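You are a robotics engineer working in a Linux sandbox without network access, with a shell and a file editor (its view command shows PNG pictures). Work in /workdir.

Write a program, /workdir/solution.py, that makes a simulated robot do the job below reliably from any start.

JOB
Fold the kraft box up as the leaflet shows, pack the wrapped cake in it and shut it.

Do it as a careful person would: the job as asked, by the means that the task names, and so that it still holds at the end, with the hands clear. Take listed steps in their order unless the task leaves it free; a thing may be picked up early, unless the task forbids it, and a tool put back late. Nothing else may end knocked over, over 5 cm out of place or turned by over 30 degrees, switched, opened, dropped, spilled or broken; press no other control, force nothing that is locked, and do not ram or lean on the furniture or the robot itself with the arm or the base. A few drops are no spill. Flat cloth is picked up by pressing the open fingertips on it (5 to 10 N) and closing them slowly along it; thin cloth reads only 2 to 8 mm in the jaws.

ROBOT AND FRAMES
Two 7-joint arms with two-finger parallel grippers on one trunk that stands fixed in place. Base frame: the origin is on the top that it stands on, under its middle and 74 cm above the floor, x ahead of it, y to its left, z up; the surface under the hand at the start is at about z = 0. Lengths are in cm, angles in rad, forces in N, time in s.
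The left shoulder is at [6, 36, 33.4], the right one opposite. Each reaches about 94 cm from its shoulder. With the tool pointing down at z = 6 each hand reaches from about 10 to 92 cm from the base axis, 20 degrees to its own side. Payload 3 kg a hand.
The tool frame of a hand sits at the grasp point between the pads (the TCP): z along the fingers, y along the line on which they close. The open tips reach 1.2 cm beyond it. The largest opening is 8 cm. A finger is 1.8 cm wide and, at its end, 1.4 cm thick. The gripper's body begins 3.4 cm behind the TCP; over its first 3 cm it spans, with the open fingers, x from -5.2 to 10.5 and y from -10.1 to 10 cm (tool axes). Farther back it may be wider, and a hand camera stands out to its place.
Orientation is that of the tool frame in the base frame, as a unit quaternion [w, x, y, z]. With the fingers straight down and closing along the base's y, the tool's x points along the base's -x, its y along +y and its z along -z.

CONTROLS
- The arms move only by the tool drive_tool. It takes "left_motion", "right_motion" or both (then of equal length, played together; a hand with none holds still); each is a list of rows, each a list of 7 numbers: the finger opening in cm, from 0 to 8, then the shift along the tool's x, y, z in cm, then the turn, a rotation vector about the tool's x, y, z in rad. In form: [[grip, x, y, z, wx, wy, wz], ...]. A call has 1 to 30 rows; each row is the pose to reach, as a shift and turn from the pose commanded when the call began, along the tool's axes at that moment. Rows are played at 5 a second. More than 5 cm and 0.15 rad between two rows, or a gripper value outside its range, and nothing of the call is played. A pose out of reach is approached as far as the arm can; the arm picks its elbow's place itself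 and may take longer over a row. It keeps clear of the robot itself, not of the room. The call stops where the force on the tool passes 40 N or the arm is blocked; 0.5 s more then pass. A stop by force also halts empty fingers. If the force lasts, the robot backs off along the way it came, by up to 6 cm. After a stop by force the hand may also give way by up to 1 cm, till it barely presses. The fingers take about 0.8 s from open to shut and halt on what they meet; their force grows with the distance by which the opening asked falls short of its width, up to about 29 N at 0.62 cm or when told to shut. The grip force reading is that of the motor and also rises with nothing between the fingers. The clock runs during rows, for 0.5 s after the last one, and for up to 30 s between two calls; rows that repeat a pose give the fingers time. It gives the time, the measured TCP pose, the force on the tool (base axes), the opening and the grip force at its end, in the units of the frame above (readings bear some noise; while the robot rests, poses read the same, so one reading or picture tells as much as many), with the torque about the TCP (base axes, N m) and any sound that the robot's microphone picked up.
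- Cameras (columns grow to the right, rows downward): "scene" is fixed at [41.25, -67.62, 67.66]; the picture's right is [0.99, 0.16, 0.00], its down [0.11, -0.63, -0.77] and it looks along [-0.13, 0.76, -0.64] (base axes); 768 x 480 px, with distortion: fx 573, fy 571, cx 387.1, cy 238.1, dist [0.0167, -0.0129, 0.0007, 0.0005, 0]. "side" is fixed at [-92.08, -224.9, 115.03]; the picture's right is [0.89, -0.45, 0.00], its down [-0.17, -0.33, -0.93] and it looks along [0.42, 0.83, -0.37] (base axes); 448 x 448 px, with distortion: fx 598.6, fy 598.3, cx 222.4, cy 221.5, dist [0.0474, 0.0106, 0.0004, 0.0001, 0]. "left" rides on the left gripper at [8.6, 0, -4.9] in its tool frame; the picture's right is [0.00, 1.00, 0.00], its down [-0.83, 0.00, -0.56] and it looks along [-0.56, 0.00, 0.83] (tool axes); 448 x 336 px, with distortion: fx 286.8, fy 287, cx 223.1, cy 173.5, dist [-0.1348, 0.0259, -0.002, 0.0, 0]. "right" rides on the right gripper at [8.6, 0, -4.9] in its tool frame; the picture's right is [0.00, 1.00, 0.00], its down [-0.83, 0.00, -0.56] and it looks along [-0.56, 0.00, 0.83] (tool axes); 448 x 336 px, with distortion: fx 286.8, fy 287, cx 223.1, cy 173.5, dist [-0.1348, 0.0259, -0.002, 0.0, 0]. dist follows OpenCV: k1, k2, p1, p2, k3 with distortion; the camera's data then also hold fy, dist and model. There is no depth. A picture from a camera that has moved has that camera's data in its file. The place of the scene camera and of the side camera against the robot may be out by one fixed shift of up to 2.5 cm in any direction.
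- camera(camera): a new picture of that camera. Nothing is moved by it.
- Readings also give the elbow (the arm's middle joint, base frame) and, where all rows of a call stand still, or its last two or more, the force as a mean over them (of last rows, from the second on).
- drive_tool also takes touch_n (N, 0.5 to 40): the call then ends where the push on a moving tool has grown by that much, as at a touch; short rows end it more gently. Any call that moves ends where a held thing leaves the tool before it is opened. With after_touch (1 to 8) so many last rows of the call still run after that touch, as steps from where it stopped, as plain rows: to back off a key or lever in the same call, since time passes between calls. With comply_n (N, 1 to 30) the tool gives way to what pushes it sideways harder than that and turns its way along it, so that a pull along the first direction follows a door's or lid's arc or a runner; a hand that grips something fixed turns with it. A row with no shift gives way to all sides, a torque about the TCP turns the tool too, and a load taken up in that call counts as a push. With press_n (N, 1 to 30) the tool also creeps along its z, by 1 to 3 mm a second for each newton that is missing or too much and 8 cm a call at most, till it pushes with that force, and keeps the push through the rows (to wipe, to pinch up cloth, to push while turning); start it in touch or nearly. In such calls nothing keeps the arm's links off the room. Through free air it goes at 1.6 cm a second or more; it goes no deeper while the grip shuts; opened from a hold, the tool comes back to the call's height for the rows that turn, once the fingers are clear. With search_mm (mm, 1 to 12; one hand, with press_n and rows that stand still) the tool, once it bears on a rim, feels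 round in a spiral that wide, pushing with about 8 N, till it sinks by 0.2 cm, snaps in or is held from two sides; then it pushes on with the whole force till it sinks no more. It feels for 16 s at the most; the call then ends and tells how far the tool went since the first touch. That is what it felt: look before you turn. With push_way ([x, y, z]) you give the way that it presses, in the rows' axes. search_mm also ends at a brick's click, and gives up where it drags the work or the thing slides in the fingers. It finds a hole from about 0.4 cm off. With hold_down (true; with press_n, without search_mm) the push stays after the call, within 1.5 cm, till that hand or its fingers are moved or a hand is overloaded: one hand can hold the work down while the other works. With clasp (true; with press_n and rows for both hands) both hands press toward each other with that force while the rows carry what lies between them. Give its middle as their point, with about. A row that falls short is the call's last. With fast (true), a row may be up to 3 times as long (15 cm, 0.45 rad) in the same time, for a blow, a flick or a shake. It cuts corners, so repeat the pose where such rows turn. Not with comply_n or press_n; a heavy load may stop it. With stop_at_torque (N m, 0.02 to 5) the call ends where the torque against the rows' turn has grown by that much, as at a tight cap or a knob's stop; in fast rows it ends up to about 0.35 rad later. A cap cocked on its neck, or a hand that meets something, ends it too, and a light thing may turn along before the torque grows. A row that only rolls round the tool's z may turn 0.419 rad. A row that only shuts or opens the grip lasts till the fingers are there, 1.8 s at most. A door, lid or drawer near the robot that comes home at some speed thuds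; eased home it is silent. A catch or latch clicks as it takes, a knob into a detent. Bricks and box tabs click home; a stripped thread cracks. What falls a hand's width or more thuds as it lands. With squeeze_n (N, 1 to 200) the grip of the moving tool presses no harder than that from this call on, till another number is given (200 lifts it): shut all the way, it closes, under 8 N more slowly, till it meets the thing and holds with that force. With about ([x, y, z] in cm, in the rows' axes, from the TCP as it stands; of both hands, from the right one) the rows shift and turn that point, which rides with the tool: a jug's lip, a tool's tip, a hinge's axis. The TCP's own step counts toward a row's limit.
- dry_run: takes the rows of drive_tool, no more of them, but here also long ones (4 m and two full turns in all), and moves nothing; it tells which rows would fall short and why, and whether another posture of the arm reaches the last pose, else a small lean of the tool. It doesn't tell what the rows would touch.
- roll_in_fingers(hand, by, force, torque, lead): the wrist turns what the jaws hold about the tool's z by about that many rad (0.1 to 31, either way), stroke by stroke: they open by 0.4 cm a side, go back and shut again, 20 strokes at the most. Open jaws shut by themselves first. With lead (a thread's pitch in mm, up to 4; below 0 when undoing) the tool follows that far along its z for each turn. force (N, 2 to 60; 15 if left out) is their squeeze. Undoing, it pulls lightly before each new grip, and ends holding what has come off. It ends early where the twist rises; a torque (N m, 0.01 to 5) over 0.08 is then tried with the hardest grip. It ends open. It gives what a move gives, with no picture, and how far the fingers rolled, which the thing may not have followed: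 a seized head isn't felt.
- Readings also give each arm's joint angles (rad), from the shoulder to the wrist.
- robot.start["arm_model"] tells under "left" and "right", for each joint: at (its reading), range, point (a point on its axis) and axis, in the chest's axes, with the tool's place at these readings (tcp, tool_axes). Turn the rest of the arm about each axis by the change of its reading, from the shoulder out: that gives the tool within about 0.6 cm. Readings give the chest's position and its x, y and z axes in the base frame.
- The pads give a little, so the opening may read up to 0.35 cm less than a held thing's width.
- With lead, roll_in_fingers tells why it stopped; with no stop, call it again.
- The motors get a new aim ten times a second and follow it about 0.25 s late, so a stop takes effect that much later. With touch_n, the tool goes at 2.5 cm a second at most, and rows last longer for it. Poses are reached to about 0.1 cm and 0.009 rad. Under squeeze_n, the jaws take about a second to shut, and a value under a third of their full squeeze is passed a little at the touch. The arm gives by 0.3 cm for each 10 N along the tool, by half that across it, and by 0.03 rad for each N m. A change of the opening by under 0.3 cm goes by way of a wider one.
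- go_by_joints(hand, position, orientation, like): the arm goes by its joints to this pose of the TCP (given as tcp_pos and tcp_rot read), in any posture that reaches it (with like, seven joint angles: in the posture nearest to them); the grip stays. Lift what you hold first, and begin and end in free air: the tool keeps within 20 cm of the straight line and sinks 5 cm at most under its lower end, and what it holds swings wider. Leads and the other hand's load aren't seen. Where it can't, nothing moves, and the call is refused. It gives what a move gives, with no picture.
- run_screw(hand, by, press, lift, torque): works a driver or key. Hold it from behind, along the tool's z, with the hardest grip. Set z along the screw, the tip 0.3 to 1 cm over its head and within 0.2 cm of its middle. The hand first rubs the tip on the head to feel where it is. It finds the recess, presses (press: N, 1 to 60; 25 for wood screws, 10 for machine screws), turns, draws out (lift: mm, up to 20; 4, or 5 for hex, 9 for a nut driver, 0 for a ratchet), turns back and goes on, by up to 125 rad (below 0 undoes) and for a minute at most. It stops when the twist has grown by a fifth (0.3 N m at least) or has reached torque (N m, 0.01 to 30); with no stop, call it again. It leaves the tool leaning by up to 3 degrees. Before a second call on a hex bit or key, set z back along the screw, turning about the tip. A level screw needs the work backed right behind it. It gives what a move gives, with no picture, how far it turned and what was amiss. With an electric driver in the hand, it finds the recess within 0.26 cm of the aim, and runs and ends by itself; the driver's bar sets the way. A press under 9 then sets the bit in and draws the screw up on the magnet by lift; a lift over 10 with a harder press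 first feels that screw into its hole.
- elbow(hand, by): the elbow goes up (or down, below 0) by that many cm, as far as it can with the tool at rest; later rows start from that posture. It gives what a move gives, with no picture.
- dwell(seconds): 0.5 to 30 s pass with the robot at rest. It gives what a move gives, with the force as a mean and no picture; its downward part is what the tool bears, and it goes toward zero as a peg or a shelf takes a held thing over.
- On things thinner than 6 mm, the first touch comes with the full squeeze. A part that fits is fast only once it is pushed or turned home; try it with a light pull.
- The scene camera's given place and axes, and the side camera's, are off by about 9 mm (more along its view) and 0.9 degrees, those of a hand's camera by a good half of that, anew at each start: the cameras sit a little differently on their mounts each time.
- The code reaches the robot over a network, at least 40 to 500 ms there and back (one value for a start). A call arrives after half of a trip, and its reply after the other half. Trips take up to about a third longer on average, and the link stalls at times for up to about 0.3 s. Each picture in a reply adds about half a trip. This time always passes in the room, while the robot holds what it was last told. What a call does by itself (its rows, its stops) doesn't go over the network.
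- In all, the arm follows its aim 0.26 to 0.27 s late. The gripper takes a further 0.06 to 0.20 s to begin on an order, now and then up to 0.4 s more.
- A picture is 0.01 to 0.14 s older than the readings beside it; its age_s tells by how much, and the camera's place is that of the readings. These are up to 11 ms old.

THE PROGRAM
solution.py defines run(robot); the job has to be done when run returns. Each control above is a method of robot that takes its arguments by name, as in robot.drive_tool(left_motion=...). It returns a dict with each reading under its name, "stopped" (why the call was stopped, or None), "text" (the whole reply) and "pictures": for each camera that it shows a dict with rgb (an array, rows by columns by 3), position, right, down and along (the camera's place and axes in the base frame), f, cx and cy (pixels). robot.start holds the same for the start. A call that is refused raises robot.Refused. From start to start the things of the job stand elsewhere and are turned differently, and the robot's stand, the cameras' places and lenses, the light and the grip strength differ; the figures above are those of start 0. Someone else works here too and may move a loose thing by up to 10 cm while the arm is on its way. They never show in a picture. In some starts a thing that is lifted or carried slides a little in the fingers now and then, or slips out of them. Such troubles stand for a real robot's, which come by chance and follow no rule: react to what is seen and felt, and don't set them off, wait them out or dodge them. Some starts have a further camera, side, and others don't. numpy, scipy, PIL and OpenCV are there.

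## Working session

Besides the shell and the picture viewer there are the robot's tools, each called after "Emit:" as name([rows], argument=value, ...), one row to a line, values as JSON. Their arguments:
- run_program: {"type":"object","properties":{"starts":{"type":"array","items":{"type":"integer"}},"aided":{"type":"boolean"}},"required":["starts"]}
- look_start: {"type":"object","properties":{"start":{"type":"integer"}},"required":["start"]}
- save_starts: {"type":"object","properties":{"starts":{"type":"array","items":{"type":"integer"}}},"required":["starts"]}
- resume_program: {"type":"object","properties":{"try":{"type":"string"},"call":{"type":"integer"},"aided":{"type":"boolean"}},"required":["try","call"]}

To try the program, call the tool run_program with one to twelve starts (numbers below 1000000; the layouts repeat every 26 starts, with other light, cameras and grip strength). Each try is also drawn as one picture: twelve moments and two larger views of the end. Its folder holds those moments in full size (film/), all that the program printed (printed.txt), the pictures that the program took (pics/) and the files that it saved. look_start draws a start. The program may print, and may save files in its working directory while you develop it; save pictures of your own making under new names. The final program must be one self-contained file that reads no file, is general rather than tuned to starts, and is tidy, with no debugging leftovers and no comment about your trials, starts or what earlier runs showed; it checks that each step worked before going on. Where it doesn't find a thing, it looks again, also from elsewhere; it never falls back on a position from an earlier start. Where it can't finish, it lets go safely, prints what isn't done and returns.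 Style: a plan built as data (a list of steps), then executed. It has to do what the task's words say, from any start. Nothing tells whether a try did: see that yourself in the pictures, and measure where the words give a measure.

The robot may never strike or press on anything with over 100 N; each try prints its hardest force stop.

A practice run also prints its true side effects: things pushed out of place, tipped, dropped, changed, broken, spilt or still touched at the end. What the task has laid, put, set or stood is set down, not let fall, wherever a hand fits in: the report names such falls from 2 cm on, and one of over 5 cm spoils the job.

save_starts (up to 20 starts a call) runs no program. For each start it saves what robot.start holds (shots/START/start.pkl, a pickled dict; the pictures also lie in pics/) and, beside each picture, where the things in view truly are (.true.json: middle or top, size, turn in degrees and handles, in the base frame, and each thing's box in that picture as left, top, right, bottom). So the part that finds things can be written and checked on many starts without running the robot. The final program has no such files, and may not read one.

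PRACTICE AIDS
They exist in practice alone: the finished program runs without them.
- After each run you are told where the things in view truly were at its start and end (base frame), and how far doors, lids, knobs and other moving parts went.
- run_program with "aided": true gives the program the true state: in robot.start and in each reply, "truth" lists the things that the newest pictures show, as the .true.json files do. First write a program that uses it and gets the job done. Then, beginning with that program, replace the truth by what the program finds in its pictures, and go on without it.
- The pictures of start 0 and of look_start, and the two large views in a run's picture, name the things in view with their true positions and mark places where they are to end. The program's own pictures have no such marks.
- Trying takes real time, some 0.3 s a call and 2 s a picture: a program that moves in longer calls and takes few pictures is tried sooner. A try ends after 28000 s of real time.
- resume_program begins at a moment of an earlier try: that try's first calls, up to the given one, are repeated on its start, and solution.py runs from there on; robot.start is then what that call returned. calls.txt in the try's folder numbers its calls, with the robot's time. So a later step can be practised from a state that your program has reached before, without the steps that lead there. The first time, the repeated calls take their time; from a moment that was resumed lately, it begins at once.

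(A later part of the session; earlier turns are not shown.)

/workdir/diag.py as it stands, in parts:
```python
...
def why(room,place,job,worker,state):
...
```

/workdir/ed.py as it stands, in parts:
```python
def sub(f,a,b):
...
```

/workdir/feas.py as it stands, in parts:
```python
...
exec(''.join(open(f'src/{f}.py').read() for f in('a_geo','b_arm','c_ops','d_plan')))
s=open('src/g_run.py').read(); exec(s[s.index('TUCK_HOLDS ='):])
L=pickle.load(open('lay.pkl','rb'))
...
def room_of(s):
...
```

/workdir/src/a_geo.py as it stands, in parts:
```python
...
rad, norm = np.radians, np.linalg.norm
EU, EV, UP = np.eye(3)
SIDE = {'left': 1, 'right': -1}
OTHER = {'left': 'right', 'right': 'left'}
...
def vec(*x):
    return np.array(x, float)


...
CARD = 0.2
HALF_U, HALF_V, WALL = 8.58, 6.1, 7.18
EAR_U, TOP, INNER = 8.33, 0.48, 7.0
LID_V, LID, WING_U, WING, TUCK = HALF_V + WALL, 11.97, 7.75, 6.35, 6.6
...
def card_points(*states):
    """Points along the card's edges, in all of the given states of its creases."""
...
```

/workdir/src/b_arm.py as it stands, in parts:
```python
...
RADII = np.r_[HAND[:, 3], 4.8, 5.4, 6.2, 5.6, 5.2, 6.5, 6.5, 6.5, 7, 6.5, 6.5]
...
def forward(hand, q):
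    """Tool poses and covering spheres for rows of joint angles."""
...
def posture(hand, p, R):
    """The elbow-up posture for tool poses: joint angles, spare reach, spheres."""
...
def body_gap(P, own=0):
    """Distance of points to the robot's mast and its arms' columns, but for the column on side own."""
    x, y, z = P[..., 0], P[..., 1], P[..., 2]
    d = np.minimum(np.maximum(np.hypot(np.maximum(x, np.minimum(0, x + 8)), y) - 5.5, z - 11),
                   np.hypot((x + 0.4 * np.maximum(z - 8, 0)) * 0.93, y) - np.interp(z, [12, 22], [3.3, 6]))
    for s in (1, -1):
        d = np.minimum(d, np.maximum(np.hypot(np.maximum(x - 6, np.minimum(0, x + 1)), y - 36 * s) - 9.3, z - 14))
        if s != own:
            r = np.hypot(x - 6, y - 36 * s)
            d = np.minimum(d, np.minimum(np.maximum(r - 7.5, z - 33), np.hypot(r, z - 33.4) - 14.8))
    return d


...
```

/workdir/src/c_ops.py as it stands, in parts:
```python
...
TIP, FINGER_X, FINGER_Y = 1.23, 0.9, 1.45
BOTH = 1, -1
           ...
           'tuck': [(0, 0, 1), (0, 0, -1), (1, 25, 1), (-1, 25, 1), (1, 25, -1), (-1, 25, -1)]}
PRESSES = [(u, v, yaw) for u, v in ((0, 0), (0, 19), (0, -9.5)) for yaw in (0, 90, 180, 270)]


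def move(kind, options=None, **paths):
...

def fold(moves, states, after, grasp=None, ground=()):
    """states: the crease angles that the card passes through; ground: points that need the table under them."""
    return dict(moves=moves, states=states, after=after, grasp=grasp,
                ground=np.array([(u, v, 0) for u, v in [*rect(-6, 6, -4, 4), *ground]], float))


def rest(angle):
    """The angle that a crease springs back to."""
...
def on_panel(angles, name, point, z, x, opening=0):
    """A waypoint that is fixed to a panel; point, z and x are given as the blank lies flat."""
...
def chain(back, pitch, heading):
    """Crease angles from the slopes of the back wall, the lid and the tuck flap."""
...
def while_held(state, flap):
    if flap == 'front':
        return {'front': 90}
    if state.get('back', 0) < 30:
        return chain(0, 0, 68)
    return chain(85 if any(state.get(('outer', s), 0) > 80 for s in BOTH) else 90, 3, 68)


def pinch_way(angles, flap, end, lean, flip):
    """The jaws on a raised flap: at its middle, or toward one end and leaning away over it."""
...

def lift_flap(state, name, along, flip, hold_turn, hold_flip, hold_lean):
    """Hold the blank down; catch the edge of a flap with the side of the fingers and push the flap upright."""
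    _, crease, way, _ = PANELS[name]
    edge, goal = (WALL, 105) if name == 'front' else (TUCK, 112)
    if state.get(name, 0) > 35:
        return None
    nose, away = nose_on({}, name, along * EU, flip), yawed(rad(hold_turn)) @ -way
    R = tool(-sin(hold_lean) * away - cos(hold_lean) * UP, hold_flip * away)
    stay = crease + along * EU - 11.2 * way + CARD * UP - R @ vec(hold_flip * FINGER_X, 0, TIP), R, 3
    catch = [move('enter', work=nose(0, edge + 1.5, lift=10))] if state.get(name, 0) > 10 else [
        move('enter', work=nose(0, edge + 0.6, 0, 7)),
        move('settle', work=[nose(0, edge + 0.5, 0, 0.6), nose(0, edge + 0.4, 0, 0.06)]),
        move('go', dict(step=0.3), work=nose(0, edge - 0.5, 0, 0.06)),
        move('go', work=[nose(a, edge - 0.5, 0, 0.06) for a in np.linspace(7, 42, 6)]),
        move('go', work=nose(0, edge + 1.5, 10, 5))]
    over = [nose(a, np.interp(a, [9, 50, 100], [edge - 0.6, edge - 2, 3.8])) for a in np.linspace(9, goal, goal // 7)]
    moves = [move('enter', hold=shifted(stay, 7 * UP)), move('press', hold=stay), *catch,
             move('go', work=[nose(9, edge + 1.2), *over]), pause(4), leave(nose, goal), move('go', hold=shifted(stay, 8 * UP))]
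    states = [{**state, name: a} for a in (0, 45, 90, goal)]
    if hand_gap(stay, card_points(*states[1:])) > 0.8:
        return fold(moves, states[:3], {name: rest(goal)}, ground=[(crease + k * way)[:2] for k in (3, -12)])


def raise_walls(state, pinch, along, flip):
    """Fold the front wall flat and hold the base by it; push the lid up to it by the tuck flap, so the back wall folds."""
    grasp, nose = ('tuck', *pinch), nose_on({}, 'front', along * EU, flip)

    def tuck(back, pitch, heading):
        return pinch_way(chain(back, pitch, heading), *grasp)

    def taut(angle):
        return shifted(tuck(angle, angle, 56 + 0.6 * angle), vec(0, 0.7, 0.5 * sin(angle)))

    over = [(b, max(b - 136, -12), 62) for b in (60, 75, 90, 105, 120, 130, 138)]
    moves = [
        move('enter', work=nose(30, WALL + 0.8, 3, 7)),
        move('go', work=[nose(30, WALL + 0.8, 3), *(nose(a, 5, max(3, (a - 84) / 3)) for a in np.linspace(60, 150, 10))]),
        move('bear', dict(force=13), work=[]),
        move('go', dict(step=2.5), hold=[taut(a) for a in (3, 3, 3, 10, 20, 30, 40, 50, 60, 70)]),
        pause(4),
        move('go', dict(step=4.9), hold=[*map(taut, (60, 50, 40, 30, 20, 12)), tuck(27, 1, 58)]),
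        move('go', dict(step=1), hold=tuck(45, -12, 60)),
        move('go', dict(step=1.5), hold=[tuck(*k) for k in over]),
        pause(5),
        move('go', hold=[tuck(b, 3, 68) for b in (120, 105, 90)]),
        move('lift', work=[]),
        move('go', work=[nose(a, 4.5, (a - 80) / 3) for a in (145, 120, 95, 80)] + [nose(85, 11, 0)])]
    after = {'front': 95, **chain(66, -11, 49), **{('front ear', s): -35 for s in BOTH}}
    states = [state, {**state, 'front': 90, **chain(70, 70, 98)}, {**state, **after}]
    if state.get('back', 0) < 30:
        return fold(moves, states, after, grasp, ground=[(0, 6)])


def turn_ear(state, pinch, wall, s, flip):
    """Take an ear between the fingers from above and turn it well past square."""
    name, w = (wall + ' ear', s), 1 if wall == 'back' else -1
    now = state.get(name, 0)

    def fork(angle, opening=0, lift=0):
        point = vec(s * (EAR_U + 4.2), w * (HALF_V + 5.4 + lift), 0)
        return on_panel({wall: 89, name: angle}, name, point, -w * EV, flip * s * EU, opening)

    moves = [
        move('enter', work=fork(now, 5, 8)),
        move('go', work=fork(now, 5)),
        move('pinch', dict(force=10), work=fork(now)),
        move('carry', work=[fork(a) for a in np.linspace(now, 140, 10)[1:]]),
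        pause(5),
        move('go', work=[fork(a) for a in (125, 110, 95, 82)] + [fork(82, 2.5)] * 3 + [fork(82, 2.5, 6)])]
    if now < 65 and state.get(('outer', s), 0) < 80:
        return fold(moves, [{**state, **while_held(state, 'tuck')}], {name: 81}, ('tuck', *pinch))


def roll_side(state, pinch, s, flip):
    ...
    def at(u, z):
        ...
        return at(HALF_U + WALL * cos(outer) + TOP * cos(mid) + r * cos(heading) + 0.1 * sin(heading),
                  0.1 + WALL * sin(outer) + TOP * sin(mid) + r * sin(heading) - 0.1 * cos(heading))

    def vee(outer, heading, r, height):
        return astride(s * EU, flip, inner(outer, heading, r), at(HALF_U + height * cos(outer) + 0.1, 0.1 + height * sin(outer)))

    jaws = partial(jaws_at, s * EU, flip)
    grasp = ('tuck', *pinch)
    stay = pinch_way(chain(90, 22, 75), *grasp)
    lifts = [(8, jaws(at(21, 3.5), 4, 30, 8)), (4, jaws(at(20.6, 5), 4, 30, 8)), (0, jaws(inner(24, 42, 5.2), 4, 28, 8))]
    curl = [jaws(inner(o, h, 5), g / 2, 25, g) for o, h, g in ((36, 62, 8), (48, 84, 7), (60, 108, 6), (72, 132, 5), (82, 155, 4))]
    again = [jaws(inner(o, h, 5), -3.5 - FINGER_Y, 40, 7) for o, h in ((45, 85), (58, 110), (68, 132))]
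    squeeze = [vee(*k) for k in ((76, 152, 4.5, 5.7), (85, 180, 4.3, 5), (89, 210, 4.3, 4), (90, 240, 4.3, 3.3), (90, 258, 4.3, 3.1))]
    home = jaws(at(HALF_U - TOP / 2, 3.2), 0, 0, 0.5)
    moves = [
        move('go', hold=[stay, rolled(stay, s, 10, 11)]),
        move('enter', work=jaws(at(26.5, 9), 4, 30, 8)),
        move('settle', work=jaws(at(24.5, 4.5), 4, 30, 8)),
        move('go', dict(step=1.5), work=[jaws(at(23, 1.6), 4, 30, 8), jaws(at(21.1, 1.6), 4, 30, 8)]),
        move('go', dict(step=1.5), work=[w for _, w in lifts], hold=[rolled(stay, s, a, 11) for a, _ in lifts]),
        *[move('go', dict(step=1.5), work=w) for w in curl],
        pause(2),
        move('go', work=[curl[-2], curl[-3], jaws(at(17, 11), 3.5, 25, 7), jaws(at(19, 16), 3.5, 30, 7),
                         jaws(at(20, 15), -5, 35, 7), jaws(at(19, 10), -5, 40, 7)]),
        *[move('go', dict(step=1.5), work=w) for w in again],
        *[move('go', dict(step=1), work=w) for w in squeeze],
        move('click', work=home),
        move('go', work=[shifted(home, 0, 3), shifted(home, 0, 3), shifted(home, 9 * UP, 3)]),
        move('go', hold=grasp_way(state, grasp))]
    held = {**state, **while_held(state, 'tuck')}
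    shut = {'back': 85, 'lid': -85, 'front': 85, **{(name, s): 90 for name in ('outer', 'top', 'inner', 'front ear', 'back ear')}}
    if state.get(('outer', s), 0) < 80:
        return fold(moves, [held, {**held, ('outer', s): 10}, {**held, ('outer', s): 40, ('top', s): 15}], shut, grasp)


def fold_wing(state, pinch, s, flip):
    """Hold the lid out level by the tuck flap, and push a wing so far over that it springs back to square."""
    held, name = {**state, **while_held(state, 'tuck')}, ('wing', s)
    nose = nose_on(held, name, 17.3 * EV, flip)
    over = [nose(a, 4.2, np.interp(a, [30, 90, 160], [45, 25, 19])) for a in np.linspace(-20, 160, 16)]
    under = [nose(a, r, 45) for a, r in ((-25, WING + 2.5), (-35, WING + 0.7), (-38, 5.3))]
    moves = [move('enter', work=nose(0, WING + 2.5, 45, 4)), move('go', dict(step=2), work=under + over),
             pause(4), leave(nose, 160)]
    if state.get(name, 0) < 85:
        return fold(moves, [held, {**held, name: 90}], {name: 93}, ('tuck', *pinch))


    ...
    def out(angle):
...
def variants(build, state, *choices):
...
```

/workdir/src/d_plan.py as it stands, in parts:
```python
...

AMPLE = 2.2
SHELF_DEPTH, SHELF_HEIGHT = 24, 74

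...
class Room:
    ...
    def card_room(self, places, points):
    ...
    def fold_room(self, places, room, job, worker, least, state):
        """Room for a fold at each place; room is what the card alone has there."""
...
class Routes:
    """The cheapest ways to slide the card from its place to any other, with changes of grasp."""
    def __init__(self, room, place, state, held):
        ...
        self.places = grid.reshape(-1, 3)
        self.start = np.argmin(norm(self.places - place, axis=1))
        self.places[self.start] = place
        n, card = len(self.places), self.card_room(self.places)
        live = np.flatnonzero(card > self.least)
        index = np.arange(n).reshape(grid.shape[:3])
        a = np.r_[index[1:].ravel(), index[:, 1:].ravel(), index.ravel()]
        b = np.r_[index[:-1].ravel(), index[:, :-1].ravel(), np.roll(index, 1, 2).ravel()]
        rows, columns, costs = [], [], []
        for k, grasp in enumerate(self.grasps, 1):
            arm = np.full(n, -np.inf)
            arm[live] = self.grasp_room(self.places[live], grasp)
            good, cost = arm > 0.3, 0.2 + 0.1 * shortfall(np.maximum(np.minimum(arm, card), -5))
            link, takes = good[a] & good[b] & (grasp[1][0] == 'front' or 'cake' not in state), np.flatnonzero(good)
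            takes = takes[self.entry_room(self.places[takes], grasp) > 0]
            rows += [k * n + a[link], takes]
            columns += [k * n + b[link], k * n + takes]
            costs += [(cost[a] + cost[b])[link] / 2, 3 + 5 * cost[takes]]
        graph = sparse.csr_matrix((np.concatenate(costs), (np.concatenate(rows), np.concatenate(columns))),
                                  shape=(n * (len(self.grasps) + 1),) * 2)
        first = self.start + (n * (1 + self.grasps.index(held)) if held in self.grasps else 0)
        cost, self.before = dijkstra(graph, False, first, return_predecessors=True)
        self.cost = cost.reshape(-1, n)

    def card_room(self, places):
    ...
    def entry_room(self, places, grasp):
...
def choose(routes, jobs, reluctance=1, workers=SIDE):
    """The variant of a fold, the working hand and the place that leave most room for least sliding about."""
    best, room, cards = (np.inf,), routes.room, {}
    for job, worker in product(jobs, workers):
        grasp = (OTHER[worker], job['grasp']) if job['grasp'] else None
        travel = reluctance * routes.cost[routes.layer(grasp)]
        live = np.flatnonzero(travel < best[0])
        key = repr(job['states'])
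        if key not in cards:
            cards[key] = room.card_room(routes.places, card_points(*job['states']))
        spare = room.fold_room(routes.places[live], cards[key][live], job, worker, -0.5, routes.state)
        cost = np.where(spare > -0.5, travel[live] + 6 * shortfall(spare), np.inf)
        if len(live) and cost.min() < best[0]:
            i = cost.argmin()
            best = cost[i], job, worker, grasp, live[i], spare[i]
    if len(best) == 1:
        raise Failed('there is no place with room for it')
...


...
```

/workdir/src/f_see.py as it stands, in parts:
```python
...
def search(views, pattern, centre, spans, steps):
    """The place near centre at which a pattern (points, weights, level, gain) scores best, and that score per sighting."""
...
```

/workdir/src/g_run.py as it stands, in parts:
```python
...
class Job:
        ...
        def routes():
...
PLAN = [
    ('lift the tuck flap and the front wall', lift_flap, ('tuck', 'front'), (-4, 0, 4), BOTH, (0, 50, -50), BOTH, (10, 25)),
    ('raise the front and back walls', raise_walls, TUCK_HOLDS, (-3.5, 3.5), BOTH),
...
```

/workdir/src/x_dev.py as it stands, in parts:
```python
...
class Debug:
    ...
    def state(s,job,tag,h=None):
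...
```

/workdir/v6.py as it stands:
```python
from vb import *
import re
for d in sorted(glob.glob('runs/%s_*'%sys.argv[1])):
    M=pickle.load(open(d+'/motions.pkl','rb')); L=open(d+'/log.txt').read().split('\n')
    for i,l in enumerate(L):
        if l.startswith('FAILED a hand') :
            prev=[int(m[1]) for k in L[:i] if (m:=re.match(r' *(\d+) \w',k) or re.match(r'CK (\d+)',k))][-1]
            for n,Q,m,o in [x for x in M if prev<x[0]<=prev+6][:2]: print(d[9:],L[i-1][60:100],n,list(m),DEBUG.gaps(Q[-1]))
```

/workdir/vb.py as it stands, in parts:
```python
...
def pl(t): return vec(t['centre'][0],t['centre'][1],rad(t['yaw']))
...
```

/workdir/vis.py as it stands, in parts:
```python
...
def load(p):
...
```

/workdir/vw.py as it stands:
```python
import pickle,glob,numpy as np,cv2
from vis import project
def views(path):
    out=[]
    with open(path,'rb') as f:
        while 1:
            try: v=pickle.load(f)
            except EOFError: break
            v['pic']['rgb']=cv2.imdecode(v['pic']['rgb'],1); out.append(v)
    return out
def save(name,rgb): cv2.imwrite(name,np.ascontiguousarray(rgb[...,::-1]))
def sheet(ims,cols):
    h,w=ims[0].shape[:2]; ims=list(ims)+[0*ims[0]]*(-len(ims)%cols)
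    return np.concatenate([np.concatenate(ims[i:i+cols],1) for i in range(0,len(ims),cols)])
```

```bash
cd /workdir; cat > q11.py <<'E'
from diag import *
src=open('src/c_ops.py').read(); f=src[src.index('def lift_flap'):src.index('def raise_walls')]
f=f.replace('hold_lean):','hold_lean, off):').replace('stay = crease + along * EU','stay = crease + (along + off) * EU'); exec(f)
for s in map(int,sys.argv[1:]):
    room,place=room_of(s); r=Routes(room,place,{},None); live=np.flatnonzero(np.isfinite(r.cost[0])); P=r.places[live]; out=[]; cards={}
    print('==',s,(place*[1,1,57.3]).round(),len(P),P.min(0)[:2].round(),P.max(0)[:2].round())
    for job in variants(lift_flap,{},('tuck','front'),(-6,-3,0,3,6),BOTH,(0,30,-30,60,-60,90,-90),BOTH,(10,25,40),(0,-3.5,3.5)):
        c=job['choice']
        if abs(c[1]+c[6])>6.1 or c[0]=='tuck' and abs(c[1])>5: continue
        if c[0] not in cards: cards[c[0]]=room.card_room(P,card_points(*job['states']))
        for w in SIDE:
            sp=room.fold_room(P,cards[c[0]],job,w,-1.5,{}); i=sp.argmax(); out.append((sp[i],P[i],job,w))
    out.sort(key=lambda x:-x[0])
    for name,ok in (('all',lambda c:1),('off0',lambda c:c[6]==0),('off0 lean<40',lambda c:c[6]==0 and c[5]<40),('off0 turn<90',lambda c:c[6]==0 and abs(c[3])<90)):
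        sp,p,j,w=next(o for o in out if ok(o[2]['choice'])); print('  %-13s %.1f'%(name,sp),(p*[1,1,57.3]).round(),w,j['choice'],why(room,p,j,w,{}),flush=True)
E
export OMP_NUM_THREADS=1; python3 q11.py 2 7 11 > f1.txt & python3 q11.py 17 23 24 > f2.txt; wait; cat f1.txt f2.txt | cut -c1-220
```

```text
== 2 [ 11. -18. 115.] 68 [  9. -30.] [ 25. -12.]
  all           0.4 [ 21. -12. 115.] right ('front', -6, 1, -30, -1, 40, 3.5) {'hold swing': 0.4, 'arms': 0.5, 'hold body22': 0.6, 'card/things': 0.9, 'table': 1.5}
  off0          -0.5 [  9. -24. 115.] left ('front', 6, 1, -60, -1, 40, 0) {'hold q4': -0.5, 'hold body19': 0.0, 'hold body10': 0.3}
  off0 lean<40  -0.9 [ 23. -12. 115.] left ('front', 6, 1, -30, -1, 10, 0) {'arms': -0.9, 'hold q4': -0.7, 'table': -0.5}
  off0 turn<90  -0.5 [  9. -24. 115.] left ('front', 6, 1, -60, -1, 40, 0) {'hold q4': -0.5, 'hold body19': 0.0, 'hold body10': 0.3}
== 7 [ 11. -17. 100.] 66 [  9. -29.] [27. -7.]
  all           0.5 [ 21. -15. 100.] right ('front', 0, 1, -60, 1, 25, 3.5) {'hold body22': 0.5, 'card/things': 0.6, 'arms': 1.2, 'table': 1.3, 'hold body15': 1.3}
  off0          -0.1 [  9. -19. 100.] left ('front', 3, 1, -30, -1, 40, 0) {'hold body3': -0.1, 'hold q4': -0.0, 'hold body2': 0.7, 'card/things': 0.8}
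  off0 lean<40  -0.7 [ 23. -15. 100.] right ('front', 0, 1, -60, 1, 25, 0) {'table': -0.7, 'arms': -0.7, 'hold body22': -0.0}
  off0 turn<90  -0.1 [  9. -19. 100.] left ('front', 3, 1, -30, -1, 40, 0) {'hold body3': -0.1, 'hold q4': -0.0, 'hold body2': 0.7, 'card/things': 0.8}
== 11 [  9. -18.  98.] 77 [  7. -30.] [ 27. -10.]
  all           0.7 [ 21. -14.  98.] right ('front', 0, 1, -60, 1, 25, 3.5) {'hold body22': 0.7, 'card/things': 0.8, 'hold body15': 1.1, 'table': 1.3, 'hold q6': 1.8}
  off0          0.6 [  7. -20.  98.] left ('front', 3, 1, -30, -1, 40, 0) {'hold q4': 0.6, 'hold body3': 0.6, 'card/things': 0.8, 'card/body': 0.8, 'hold body10': 1.0, 'work body22': 1.5}
  off0 lean<40  0.0 [ 21. -14.  98.] right ('front', 6, 1, -60, 1, 25, 0) {'arms': 0.0, 'hold body15': 0.3, 'hold q6': 0.6, 'card/things': 0.8}
  off0 turn<90  0.6 [  7. -20.  98.] left ('front', 3, 1, -30, -1, 40, 0) {'hold q4': 0.6, 'hold body3': 0.6, 'card/things': 0.8, 'card/body': 0.8, 'hold body10': 1.0, 'work body22': 1.5}
== 17 [  8. -18.  51.] 1 [  8. -18.] [  8. -18.]
  all           -2.1 [  8. -18.  51.] left ('tuck', -3, 1, 0, 1, 10, 0) {'work body21': -7.1}
  off0          -2.1 [  8. -18.  51.] left ('tuck', -3, 1, 0, 1, 10, 0) {'work body21': -7.1}
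  off0 lean<40  -2.1 [  8. -18.  51.] left ('tuck', -3, 1, 0, 1, 10, 0) {'work body21': -7.1}
  off0 turn<90  -2.1 [  8. -18.  51.] left ('tuck', -3, 1, 0, 1, 10, 0) {'work body21': -7.1}
== 23 [ 13. -19. 109.] 65 [ 11. -31.] [27. -7.]
  all           -0.4 [ 21. -17. 109.] right ('front', -3, 1, -30, -1, 40, 3.5) {'hold swing': -0.4, 'hold body11': -0.3, 'arms': 0.7}
  off0          -0.4 [ 23. -11. 109.] left ('front', 3, 1, 0, -1, 40, 0) {'table': -0.4, 'hold q4': 0.2, 'card/things': 0.6}
  off0 lean<40  -0.5 [ 23. -11. 109.] left ('front', 6, 1, 0, 1, 10, 0) {'arms': -0.5, 'table': -0.4, 'hold q4': -0.3, 'card/things': 0.6}
  off0 turn<90  -0.4 [ 23. -11. 109.] left ('front', 3, 1, 0, -1, 40, 0) {'table': -0.4, 'hold q4': 0.2, 'card/things': 0.6}
== 24 [   2.   20. -118.] 49 [-4. 12.] [ 6. 30.]
  all           -0.4 [   4.   18. -118.] right ('tuck', 3, -1, 30, -1, 40, -3.5) {'work things': -0.4, 'hold swing': -0.3, 'arms': 0.3, 'hold q4': 0.3}
  off0          -0.9 [  -4.   18. -118.] right ('tuck', 3, 1, -30, -1, 40, 0) {'hold q4': -0.9, 'hold body10': -0.5, 'arms': 0.2}
  off0 lean<40  -1.1 [  -2.   12. -118.] right ('tuck', 0, 1, 30, -1, 10, 0) {'arms': -1.1, 'work things': -0.1}
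  off0 turn<90  -0.9 [  -4.   18. -118.] right ('tuck', 3, 1, -30, -1, 40, 0) {'hold q4': -0.9, 'hold body10': -0.5, 'arms': 0.2}
```

```bash
cd /workdir; find . -name 'guard*.pkl' | xargs ls -la; cat q9.py | cut -c1-240 | head -30; grep -h -B1 '??' runs/062_*/log.txt | cut -c1-250 | grep '??'; python3 - <<'E'
import pickle
s=pickle.load(open('shots/0/start.pkl','rb')); m=s['arm_model']['left']
print([j['range'] for j in m['joints']] if 'joints' in m else m)
E
```

```text
-rw-r--r-- 1 agent agent   9723 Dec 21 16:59 ./runs/020_start5/guard.pkl
-rw-r--r-- 1 agent agent  10463 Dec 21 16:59 ./runs/020_start6/guard.pkl
-rw-r--r-- 1 agent agent   9505 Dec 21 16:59 ./runs/020_start8/guard.pkl
-rw-r--r-- 1 agent agent 131586 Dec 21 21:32 ./runs/053_start2/guard2.pkl
from feas import *
st={}
for b,*ch in PLAN:
    all_=[j for c in product(*ch) if (j:=b(st,*c))]; v=variants(b,st,*ch); print(b.__name__,len(all_),len(v)); st={**st,**all_[0]['after']}
{'at': [0.03508, -0.1138, 0.00541, 2.29668, 0.0007, 0.95853, 0.03997], 'range': [[-2.86234, 2.86234], [-1.72788, 1.72788], [-2.86234, 2.86234], [0.10472, 3.03687], [-2.86234, 2.86234], [-0.57596, 3.12414], [-3.64774, 2.07694]], 'point': [[6.0, 36.0, 0.0], [6.0, 36.0, 0.0], [2.42, 36.13, 31.4], [10.61, 35.79, 32.34], [46.74, 34.34, 17.02], [46.74, 34.34, 17.02], [55.54, 33.99, 6.32]], 'axis': [[0.0, 0.0, -1.0], [0.0351, 0.9994, 0.0], [0.1134, -0.004, -0.9935], [0.0404, 0.9992, 0.0006], [-0.8177, 0.0327, 0.5747], [0.04, 0.9992, 0.0], [0.0, 0.0, 1.0]], 'slides': [False, False, False, False, False, False, False], 'tcp': [55.54, 33.99, -3.68], 'tool_axes': [[-1.0, 0.0, 0.0], [0.0, 1.0, 0.0], [0.0, 0.0, -1.0]]}
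```

```bash
cd /workdir; python3 v6.py 062 | cut -c1-330; cat > q12.py <<'E'
from vb import *
import re,collections
G=pickle.load(open('runs/053_start2/guard2.pkl','rb')); rows=[]
for h,p,R,qo,text in G:
    q,sp,S=posture(h,p,R); O=forward(OTHER[h],qo[None])[2][0]
    b=(body_gap(S,SIDE[h])-RADII)[:-2]; d=norm(S[:,None]-O,axis=-1)-RADII[:,None]-RADII
    why='body' if "robot's body" in text else 'arm' if 'other arm' in text else 'ok' if 'short' not in text else 'other'
    m=re.search(r'short by ([\d.]+)',text); i=b.argmin()
    part='mast' if abs(S[i,1])<18 else 'col'
    rows.append((why,b.min(),i,part,d.min(),float(sp),float(m[1]) if m else 0,S[i]))
print(collections.Counter(r[0] for r in rows))
for part in ('mast','col'):
  for i in sorted({r[2] for r in rows}):
    rr=[r for r in rows if r[2]==i and r[3]==part and r[1]<2]
    if rr: print(part,i,'ok:',np.sort([r[1] for r in rr if r[0]=='ok'])[:4].round(1),'hit:',[(r[0],round(float(r[1]),1),r[6],r[7].round().astype(int).tolist()) for r in rr if r[0] in('body','arm')][:5])
print([(r[0],round(r[1],1),round(r[4],1),round(r[5],1)) for r in rows if r[0]!='ok' and r[1]>=2][:10])
E
python3 q12.py | cut -c1-300
```

```text
start28 ssed its limit at 56 N (the readings are 68 ['right_motion'] arms -0.9 19/22 | l body 0.5 #22 at [ 7. -5. 20.] q [ 1.54  0.57 -0.17  2.29 -0.25  0.2   1.19] | r body 13.7 #23 at [ 24. -13.  33.] q [ 0.22  0.24  0.46  2.68 -0.42  0.27 -2.49]
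start28 ssed its limit at 56 N (the readings are 69 ['left_motion'] arms -1.0 19/22 | l body 0.6 #22 at [ 7. -5. 20.] q [ 1.54  0.57 -0.18  2.28 -0.25  0.19  1.19] | r body 13.8 #23 at [ 23. -13.  33.] q [ 0.22  0.24  0.46  2.68 -0.42  0.27 -2.49]
start31 an: row 16 (row 16: the arm would meet t 325 ['left_motion'] arms -0.3 2/22 | l body 20.0 #28 at [-7. 30. 63.] q [-0.07 -0.63  0.66  2.5   0.6   1.34  0.55] | r body 23.2 #15 at [ 34. -16.  22.] q [ 0.73  0.21 -0.12  2.37  0.36  1.09 -0.46]
start31 an: row 16 (row 16: the arm would meet t 326 ['right_motion'] arms 1.7 2/23 | l body 20.0 #28 at [-7. 30. 63.] q [-0.07 -0.63  0.66  2.5   0.6   1.34  0.55] | r body 23.5 #15 at [ 36. -17.  20.] q [ 0.68  0.27 -0.12  2.34  0.44  1.13 -0.58]
start31 an: row 16 (row 16: the arm would meet t 339 ['left_motion'] arms -0.4 2/22 | l body 20.0 #28 at [-7. 30. 63.] q [-0.05 -0.64  0.67  2.51  0.62  1.35  0.57] | r body 23.4 #15 at [ 34. -16.  22.] q [ 0.44  0.22  0.16  2.36  0.3   1.08 -0.4 ]
start31 an: row 16 (row 16: the arm would meet t 340 ['right_motion'] arms 2.1 2/22 | l body 20.0 #28 at [-7. 30. 63.] q [-0.05 -0.64  0.67  2.51  0.62  1.35  0.57] | r body 23.5 #15 at [ 35. -17.  21.] q [ 0.4   0.26  0.16  2.34  0.37  1.11 -0.52]
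start31 an: row 16 (row 16: the arm would meet t 355 ['left_motion'] arms -0.5 2/22 | l body 20.0 #28 at [-7. 30. 63.] q [-0.05 -0.64  0.67  2.51  0.61  1.35  0.57] | r body 23.3 #15 at [ 34. -16.  22.] q [ 0.44  0.22  0.18  2.37  0.3   1.08 -0.4 ]
start40 can: row 1 (row 1: the arm is stretched; 48 ['right_motion'] arms 12.4 2/19 | l body 16.1 #28 at [-12.  28.  60.] q [-0.44 -0.89  0.    2.75  0.    1.28 -0.44] | r body -0.6 #22 at [18. 20. 30.] q [ 1.13  0.65  0.12  1.86  0.29  0.5  -2.75]
start40 can: row 1 (row 1: the arm is stretched; 50 ['right_motion'] arms 14.3 30/23 | l body 16.1 #28 at [-12.  28.  60.] q [-0.44 -0.89  0.    2.75  0.    1.28 -0.44] | r body -0.3 #22 at [17. 22. 24.] q [ 1.14  0.8   0.13  1.77  0.27  0.43 -2.73]
start40 an: row 14 (row 14: the arm would meet t 332 ['left_motion'] arms -0.5 2/22 | l body 20.2 #28 at [-6. 30. 63.] q [-0.09 -0.62  0.65  2.5   0.58  1.38  0.56] | r body 24.4 #23 at [35. -6. 41.] q [ 0.83  0.2  -0.18  2.41  0.59  0.76 -0.81]
start40 an: row 14 (row 14: the arm would meet t 333 ['right_motion'] arms 1.3 2/22 | l body 20.2 #28 at [-6. 30. 63.] q [-0.09 -0.62  0.65  2.5   0.58  1.38  0.56] | r body 26.3 #24 at [36. -8. 45.] q [ 0.82  0.26 -0.22  2.36  0.7   0.86 -0.92]
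start40 an: row 13 (row 13: the arm would meet t 349 ['left_motion'] arms -0.3 2/22 | l body 18.3 #28 at [-9. 29. 62.] q [-0.1  -0.7   0.71  2.55  0.72  1.34  0.87] | r body 24.4 #23 at [35. -7. 41.] q [ 0.24  0.21  0.4   2.43  0.44  0.7  -0.7 ]
start40 an: row 13 (row 13: the arm would meet t 350 ['right_motion'] arms 0.9 2/22 | l body 18.4 #28 at [-9. 29. 62.] q [-0.1  -0.7   0.71  2.54  0.71  1.35  0.87] | r body 26.4 #24 at [ 36. -11.  46.] q [ 0.19  0.26  0.4   2.38  0.51  0.77 -0.79]
start40 an: row 16 (row 16: the arm would meet t 366 ['left_motion'] arms -0.5 2/22 | l body 19.3 #27 at [-3. 27. 63.] q [-0.02 -0.65  0.73  2.5   0.66  1.38  0.68] | r body 17.3 #21 at [ 31. -16.  34.] q [ 0.23  0.    0.44  2.7   0.7   0.6  -0.75]
start45 an: row 2 (row 2: the arm would meet the 94 ['left_motion'] arms 21.7 23/30 | l body -2.0 #22 at [ 4. -5. 22.] q [ 0.86  0.61  0.59  2.54  0.72 -0.56  0.91] | r body 16.2 #28 at [-12. -28.  60.] q [-0.43 -0.89  0.    2.75  0.    1.28 -0.43]
start45 an: row 2 (row 2: the arm would meet the 95 ['left_motion'] arms 22.1 22/30 | l body -2.0 #22 at [ 3. -2. 27.] q [ 0.76  0.4   0.74  2.68  0.81 -0.48  0.9 ] | r body 16.2 #28 at [-12. -28.  60.] q [-0.43 -0.89  0.    2.75  0.    1.28 -0.43]
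start45 ssed its limit at 46 N (the readings are 279 ['left_motion'] arms 11.9 3/10 | l body 2.2 #22 at [ 23. -20.  30.] q [ 1.18  0.64 -0.02  1.86  0.49  0.62 -0.15] | r body 10.9 #10 at [ 28. -44.  24.] q [-0.4  -0.38 -0.19  2.96  0.62  0.78 -1.72]
start45 ssed its limit at 46 N (the readings are 280 ['left_motion'] arms 11.6 2/10 | l body 4.2 #22 at [ 24. -19.  37.] q [ 1.16  0.51 -0.04  1.89  0.44  0.74 -0.12] | r body 10.8 #10 at [ 28. -44.  24.] q [-0.4  -0.38 -0.19  2.96  0.63  0.78 -1.73]
Counter({'ok': 388, 'body': 33, 'arm': 18, 'other': 1})
mast 0 ok: [0.6 1.9] hit: []
mast 1 ok: [-0.6] hit: []
mast 2 ok: [-1.6 -0.8 -0.7 -0.7] hit: [('body', -1.7, 0.4, [2, -3, 19]), ('body', -2.4, 1.7, [2, -1, 17])]
mast 3 ok: [-1.  -0.8  0.9  1.4] hit: [('body', -3.3, 1.8, [0, 2, 23])]
mast 4 ok: [0.] hit: []
mast 8 ok: [] hit: [('body', -4.0, 3.3, [0, -1, 22])]
mast 10 ok: [-0.5 -0.1  0.1  1.6] hit: [('body', -2.7, 1.1, [1, 1, 21]), ('body', -3.8, 3.6, [-2, -4, 24])]
mast 11 ok: [-3.3 -0.4  1.6] hit: []
mast 12 ok: [-1.7  0.6  1.7] hit: []
mast 15 ok: [-0.5 -0.3 -0.2 -0.2] hit: [('body', -2.6, 1.9, [-2, 1, 27]), ('body', -2.1, 0.4, [1, 0, 18])]
mast 16 ok: [-0.2] hit: []
mast 19 ok: [-1.3 -0.4 -0.1  0.7] hit: [('body', -1.1, 0.3, [0, 1, 37]), ('body', -4.5, 2.0, [2, 2, 21]), ('body', -3.8, 0.8, [-2, 4, 30]), ('body', -4.5, 2.8, [-3, -1, 34])]
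mast 22 ok: [-6.5 -4.3 -4.  -3.7] hit: [('body', -5.2, 0.9, [-2, 1, 32]), ('body', -5.0, 4.9, [-4, -1, 37]), ('body', -4.1, 3.0, [-2, 2, 35]), ('body', -1.4, 2.0, [3, -17, 30]), ('body', -4.0, 3.6, [-2, -4, 32])]
mast 23 ok: [-4.  -2.7] hit: []
mast 25 ok: [-0.1] hit: []
mast 28 ok: [1.] hit: []
col 2 ok: [-2.4 -1.1 -0.6] hit: []
col 3 ok: [-2.3 -0.1  1. ] hit: [('body', -1.2, 1.0, [15, -29, 21])]
col 10 ok: [1.9] hit: []
col 11 ok: [-2.8 -1.4] hit: []
col 12 ok: [] hit: [('body', -0.1, 1.9, [9, 25, 8])]
col 15 ok: [0.2 1.  1.2 1.3] hit: [('body', -0.4, 0.6, [6, -25, 16])]
col 17 ok: [-3.  -0.   1.5  1.9] hit: [('arm', -0.9, 0.5, [16, -21, 35])]
col 19 ok: [-4.  -4.  -2.6 -2.6] hit: [('arm', -3.5, 4.2, [5, -20, 39]), ('arm', -4.1, 4.3, [12, -22, 27]), ('arm', -2.8, 0.6, [20, -26, 38]), ('arm', -3.5, 3.9, [1, -20, 37]), ('arm', -3.0, 2.5, [20, -27, 37])]
col 22 ok: [-5.4 -4.9 -4.9 -4.8] hit: [('arm', -2.1, 0.6, [17, -21, 37]), ('arm', -3.8, 4.2, [11, -21, 26]), ('arm', -4.5, 1.0, [18, -25, 35]), ('body', -4.7, 1.6, [6, -21, 27]), ('arm', -2.8, 1.4, [11, -19, 36])]
[]
```

```bash
cd /workdir; python3 - <<'E'
from ed import *
f='src/b_arm.py'
sub(f,"np.interp(z, [12, 22], [3.3, 6])","np.interp(z, [12, 22], [3.3, 5.4])")
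f='src/c_ops.py'
sub(f,"""PRESSES = [(u, v, yaw) for u, v in ((0, 0), (0, 19), (0, -9.5)) for yaw in (0, 90, 180, 270)]
""","""PRESSES = [(u, v, yaw) for u, v in ((0, 0), (0, 19), (0, -9.5), (12, 0), (-12, 0), (19.5, 0), (-19.5, 0))
           for yaw in (0, 90, 180, 270)]
# Ways to hold the blank down beside the working hand: turn, lean, side of the camera, sideways shift.
STAYS = sorted({(s * yaw, lean, flip, s * off) for s in BOTH for yaw, lean, flips, off in (
    (0, 10, BOTH, 0), (0, 25, BOTH, 0), (0, 40, [-1], 0), (30, 10, BOTH, 0), (30, 40, [-1], 0),
    (30, 40, [-1], -3.5), (55, 25, BOTH, 0), (55, 25, [1], -3.5)) for flip in flips})
""")
sub(f,"""def fold(moves, states, after, grasp=None, ground=()):
    \"\"\"states: the crease angles that the card passes through; ground: points that need the table under them.\"\"\"
    return dict(moves=moves, states=states, after=after, grasp=grasp,
""","""def fold(moves, states, after, grasp=None, ground=(), mishaps=()):
    \"\"\"states: the crease angles that the card passes through; after: those it ends with, or else mishaps;
    grasp: how the other hand holds the box meanwhile; ground: points that need the table under them.\"\"\"
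    return dict(moves=moves, states=states, after=after, grasp=grasp, mishaps=mishaps,
""")
sub(f,"""    return chain(85 if any(state.get(('outer', s), 0) > 80 for s in BOTH) else 90, 3, 68)
""","""    return chain(84, 3, 68)
""")
sub(f,"def lift_flap(state, name, along, flip, hold_turn, hold_flip, hold_lean):","def lift_flap(state, name, share, flip, how):")
sub(f,"""    edge, goal = (WALL, 105) if name == 'front' else (TUCK, 112)
    if state.get(name, 0) > 35:
        return None
""","""    edge, goal, along = (WALL, 105, 6 * share) if name == 'front' else (TUCK, 112, 4.4 * share)
    hold_turn, hold_lean, hold_flip, off = how
    off *= -way[1]
    if state.get(name, 0) > 35 or abs(along + off) > 6.1:
        return None
""")
sub(f,"stay = crease + along * EU - 11.2 * way + CARD * UP - R @ vec(hold_flip * FINGER_X, 0, TIP), R, 3","stay = crease + (along + off) * EU - 11.2 * way + CARD * UP - R @ vec(hold_flip * FINGER_X, 0, TIP), R, 4")
sub(f,"""        return fold(moves, states[:3], {name: rest(goal)}, ground=[(crease + k * way)[:2] for k in (3, -12)])""",
"""        return fold(moves, states[:3], {name: rest(goal)}, None, [(crease + k * way)[:2] for k in (3, -12)], [{name: 22}])""")
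sub(f,"for b in (120, 105, 90)]),","for b in (120, 105, 84)]),")
sub(f,"""    moves = [
        move('enter', work=fork(now, 5, 8)),""","""    moves = [
        move('go', hold=pinch_way(chain(87, 3, 68), 'tuck', *pinch)),
        move('enter', work=fork(now, 5, 8)),""")
sub(f,"return on_panel({wall: 89, name: angle}","return on_panel({wall: 88, name: angle}")
sub(f,"""{name: 81}, ('tuck', *pinch))""","""{name: 81}, ('tuck', *pinch), mishaps=[{name: 35}])""")
sub(f,"stay = pinch_way(chain(90, 22, 75), *grasp)","stay = pinch_way(chain(83, 22, 75), *grasp)")
sub(f,"        move('enter', work=jaws(at(26.5, 9), 4, 30, 8)),","        move('travel', work=jaws(at(26.5, 9), 4, 30, 8)),")
sub(f,"home = jaws(at(HALF_U - TOP / 2, 3.2), 0, 0, 0.5)","home = jaws(at(HALF_U - TOP / 2, 3.2), 0, 0, 0.72)")
sub(f,"""    if state.get(('outer', s), 0) < 80:
        return fold(moves, [held, {**held, ('outer', s): 10}, {**held, ('outer', s): 40, ('top', s): 15}], shut, grasp)""",
"""    mishaps = [dict(zip([('outer', s), ('top', s), ('inner', s)], angles))
               for angles in ((20, 8, 3), (48, 22, 5), (58, 25, 40), (79, 65, 110))]
    if state.get(('outer', s), 0) < 80:
        states = [held, {**held, ('outer', s): 10}, {**held, ('outer', s): 40, ('top', s): 15}]
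        return fold(moves, states, shut, grasp, mishaps=mishaps)""")
sub(f,"""{name: 93}, ('tuck', *pinch))""","""{name: 93}, ('tuck', *pinch), mishaps=[{name: 45}])""")
f='src/d_plan.py'
sub(f,"""        rows, columns, costs = [], [], []
""","""        rows, columns, costs = [], [], []
        self.exit = np.full(n, -np.inf)  # room to take the box by its front wall, as it must be once it is loaded
""")
sub(f,"""            takes = takes[self.entry_room(self.places[takes], grasp) > 0]
""","""            entry = self.entry_room(self.places[takes], grasp)
            takes = takes[entry > 0]
            if grasp[1][0] == 'front':
                self.exit[takes] = np.maximum(self.exit[takes], np.minimum(arm[takes], entry[entry > 0]))
""")
sub(f,"""            cards[key] = room.card_room(routes.places, card_points(*job['states']))
""","""            cards[key] = room.card_room(routes.places, card_points(*job['states']))
            if 'cake' in job['after']:
                cards[key] = np.minimum(cards[key], routes.exit - 1)
""")
sub(f,"spare = room.fold_room(routes.places[live], cards[key][live], job, worker, -0.5, routes.state)\n        cost = np.where(spare > -0.5,","spare = room.fold_room(routes.places[live], cards[key][live], job, worker, SCANT, routes.state)\n        cost = np.where(spare > SCANT,")
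sub(f,"AMPLE = 2.2\n","AMPLE, SCANT = 2.2, -0.5\n")
sub('src/g_run.py',"('tuck', 'front'), (-4, 0, 4), BOTH, (0, 50, -50), BOTH, (10, 25)),","('tuck', 'front'), (0, 0.5, -0.5, 1, -1), BOTH, STAYS),")
E
export OMP_NUM_THREADS=1; (nohup python3 chain.py 7 2 7 11 17 23 24 12 15 22 25 5 10 14 > f1.txt 2>&1 &); (nohup python3 chain.py 7 0 1 3 4 6 8 9 13 16 18 19 20 21 > f2.txt 2>&1 &)
python3 - <<'E'
from vb import *
last=None
for v in views('runs/062_start40/views.pkl'):
    t=v['fresh'].get('cake tray')
    if t and (last is None or abs(pl(t)-last).max()>0.05): last=pl(t); print(v['n'],v['tag'],last*D)
    elif t: print(v['n'],end=' ')
E
grep -h 'fits glance\|^CK' runs/062_start{27,31,40,45}/log.txt | sed 's/  */ /g; s/fits glance \*//; s/sd //' | cut -c1-110 | awk '/^CK/{s=$3;next}{print s,$0}' | sort -s -k1,1 | awk '{print}' | head -100
```

```text
35 calib [ 15.6 -18.3 125. ]
61 133 152 181 fold_wing  576/0.90 [0.16 0.14 0.3 ] err [-0.07 -0.07 -0.36] 
fold_wing  334/0.88 [0.29 0.25 0.48] err [-0.1 -0.09 -0.13] 
fold_wing  622/0.93 [0.12 0.06 0.24] err [0.01 0.05 0.11] 
fold_wing  720/0.87 [0.18 0.21 0.3 ] err [0.05 0.07 0.06] 
fold_wing  438/0.91 [0.18 0.25 0.37] err [ 0.05 -0.02 -0.03] 
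fold_wing  662/0.93 [0.08 0.11 0.23] err [0.1 0.06 0.24] 
lift_flap  1175/0.90 [0.08 0.15 0.33] err [ 0.04 -0.04 -0.05] 
lift_flap  1166/0.88 [0.09 0.16 0.38] err [-0.04 -0.02 -0.24] 
lift_flap  315/0.88 [0.09 0.13 0.3 ] err [0.06 0.08 0.01] 
lift_flap  660/0.86 [0.14 0.15 0.36] err [-0.08 0.06 -0.08] 
lift_flap  1139/0.83 [0.21 0.18 0.64] err [ 0.08 0.06 -0.06] 
lift_flap  536/0.86 [0.17 0.09 0.32] err [ 0.04 -0.13 0. ] 
lift_flap  1304/0.54 [0.09 0.11 0.32] err [-0.03 0.08 -0. ] 
lift_flap  1551/0.13 [0.26 0.38 0.8 ] err [ 0.02 0.01 -0.01] 
lift_flap  562/0.86 [0.1 0.09 0.31] err [ 0.04 -0.09 -0.08] 
lift_flap  592/0.94 [0.19 0.19 0.28] err [-0.06 0.02 -0.2 ] 
lift_flap  393/0.91 [0.23 0.18 0.44] err [-0.05 0.09 -0.93] 
lift_flap  976/0.87 [0.2 0.18 0.49] err [-0.1 -0.13 -0.14] 
lift_flap  288/0.82 [0.15 0.1 0.34] err [0.03 0.29 0.14] 
lift_flap  1129/0.89 [0.07 0.07 0.2 ] err [-0. 0.03 -0.11] 
lift_flap  1025/0.85 [0.16 0.12 0.42] err [-0.11 0.07 -0. ] 
lift_flap  272/0.91 [0.1 0.12 0.31] err [ 0.07 0.15 -0.21] 
lift_flap  612/0.95 [0.07 0.14 0.29] err [-0.01 0.13 -0.2 ] 
lift_flap  1122/0.79 [0.32 0.27 0.69] err [ 0.04 -0.07 0.14] 
lift_flap  500/0.88 [0.13 0.1 0.3 ] err [-0.03 -0.01 -0.32] 
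lift_flap  1291/0.57 [0.17 0.1 0.43] err [-0.06 0.09 -0.73] 
lift_flap  1305/0.75 [0.12 0.13 0.45] err [-0.02 0.15 -0.35] 
lift_flap  561/0.81 [0.1 0.15 0.33] err [ 0.03 -0.22 -0.28] 
lift_flap  576/0.90 [0.22 0.1 0.31] err [ 0.03 0.07 -0.36] 
lift_flap  995/0.89 [0.17 0.12 0.41] err [-0.16 0.02 -0.42] 
lift_flap  314/0.93 [0.14 0.09 0.32] err [-0.04 0.17 -0.09] 
lower_cake  1043/0.17 [0.39 0.39 0.78] err [ 0.01 0.02 -0.03] 
raise_walls  732/0.91 [0.07 0.19 0.3 ] err [-0.06 0.1 -0.08] 
raise_walls  340/0.94 [0.09 0.07 0.28] err [ 0.03 -0.25 -0.08] 
raise_walls  575/0.79 [0.11 0.23 0.33] err [ 0.07 0.21 -0.43] 
raise_walls  597/0.73 [0.12 0.1 0.29] err [-0.08 -0.12 -0.39] 
raise_walls  705/0.91 [0.08 0.19 0.32] err [ 0.06 0.06 -0.19] 
raise_walls  347/0.95 [0.11 0.06 0.28] err [ 0.02 -0.02 -0.18] 
raise_walls  705/0.85 [0.09 0.18 0.26] err [-0.06 0.26 0.01] 
raise_walls  347/0.93 [0.12 0.08 0.3 ] err [-0.05 -0.22 0.12] 
roll_side  391/0.27 [0.27 0.2 0.65] err [0.14 0.35 0.78] T+9 L-24 rbe+7 B+14 lbe+6
roll_side  530/0.67 [0.21 0.27 0.48] err [-0.03 0.03 -0.01] rt-75 ri-104 ro-90 lbe+6 rfe-7
roll_side  -78/0.30 [0.28 0.21 0.63] err [0.16 0.27 0.83] T+10 L-23 ro-90 rt-75 ri-104 rbe-8 rfe-8 B+10 lbe+6
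roll_side  391/0.45 [0.17 0.15 0.28] err [-0.02 0.16 -1.01] T+10 L-27 lbe+7 B+10
roll_side  315/0.17 [0.14 0.31 0.72] err [ 0.25 -0.18 -0.48] T+10 L-32 lw+11 rw+11 B+9
roll_side  449/0.78 [0.2 0.19 0.46] err [ 0.03 -0.02 0.11] lw+11 rw+11
roll_side  438/0.74 [0.17 0.2 0.41] err [0.05 0.01 0.04] lw+11 rw+11
roll_side  416/0.76 [0.17 0.2 0.41] err [ 0.01 0.02 -0.32] lw+11 rw+11 lbe+8
roll_side  284/0.11 [0.21 0.26 0.71] err [ 0.34 -0.18 -0.49] T+9 L-18 lw+13 rbe+6 B+10
roll_side  462/0.82 [0.18 0.15 0.34] err [-0.01 0.18 -0.41] lw+12
roll_side  458/0.80 [0.17 0.18 0.35] err [-0.02 0.09 -0.12] lw+12
roll_side  457/0.80 [0.16 0.17 0.36] err [-0.07 0.07 -0.11] lw+12
roll_side  287/0.10 [0.27 0.27 0.81] err [ 0.33 -0.58 2.11] T+9 L-21 B+12 rbe+6 F+9 ro-9
roll_side  636/0.44 [0.25 0.37 0.56] err [0.19 0.15 0.53] rbe+7 li-32 lt-19 lo-59
roll_side  -131/0.14 [0.29 0.24 0.66] err [-0.45 -0.04 -0.1 ] T+10 L-24 lt-18 li-32 lo-55 B+6 rfe-8
roll_side  631/0.47 [0.25 0.37 0.52] err [-0.02 -0. -0.07] li-74 rbe+6 lo-58
roll_side  -129/0.12 [0.23 0.21 0.7 ] err [-0.53 -0.21 0.07] T+10 L-20 lt-29 lo-56 li-72 B+9 rfe-8
shut_lid  505/0.93 [0.05 0.06 0.42] err [-0.01 -0.05 0.06] 
shut_lid  256/0.91 [0.21 0.27 0.45] err [0.02 0.07 0.09] 
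turn_ear  710/0.72 [0.12 0.16 0.3 ] err [-0.39 -0.71 0.46] L-12
turn_ear  979/0.69 [0.1 0.14 0.46] err [ 0.01 0.03 -0.02] L-18 B+16
turn_ear  665/0.89 [0.04 0.11 0.18] err [ 0.19 -0.1 0.04] L-18 rbe+7
turn_ear  651/0.80 [0.18 0.25 0.46] err [ 0.07 -0.04 -0.28] 
turn_ear  894/0.54 [0.19 0.16 0.52] err [ 0.04 -0.09 -0.12] L-16 B+14 rbe+7
turn_ear  686/0.89 [0.05 0.08 0.25] err [ 0.12 -0.15 0.05] lfe-22
turn_ear  944/0.65 [0.13 0.15 0.47] err [ 0.02 -0.07 0.05] L-13 B+12
turn_ear  460/0.84 [0.17 0.19 0.51] err [-0.09 -0.27 0.16] L-16 lw+12 B+12
turn_ear  289/0.47 [0.27 0.35 0.77] err [ 0.03 -1.18 0.42] T+12 lw+12 F+12
turn_ear  875/0.88 [0.08 0.07 0.31] err [ 0.1 -0.09 0.18] lw+11
turn_ear  684/0.72 [0.1 0.15 0.24] err [ 0.11 0.08 -0.17] L-14 B+12
turn_ear  972/0.65 [0.11 0.17 0.51] err [-0.02 -0.08 0.09] B+10
turn_ear  655/0.88 [0.16 0.24 0.36] err [-0.05 0.05 -0.32] lw+13
turn_ear  856/0.90 [0.07 0.08 0.26] err [-0.04 0.11 0.24] lw+13
turn_ear  459/0.85 [0.15 0.15 0.47] err [-0.13 -0.04 -0.01] L-15 lw+12 B+10 rbe+6
turn_ear  737/0.88 [0.05 0.08 0.23] err [ 0.04 -0.18 -0.31] L-11
turn_ear  997/0.82 [0.07 0.11 0.34] err [ 0.06 -0.01 -0.23] 
turn_ear  485/0.76 [0.18 0.18 0.51] err [ 0.04 -0.09 -0.04] L-16 rbe+6 B+15
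turn_ear  421/0.92 [0.18 0.29 0.45] err [-0.02 0.15 0.03] rbe+6
turn_ear  909/0.90 [0.08 0.07 0.29] err [ 0.03 -0.13 -0.24] rbe+6
```

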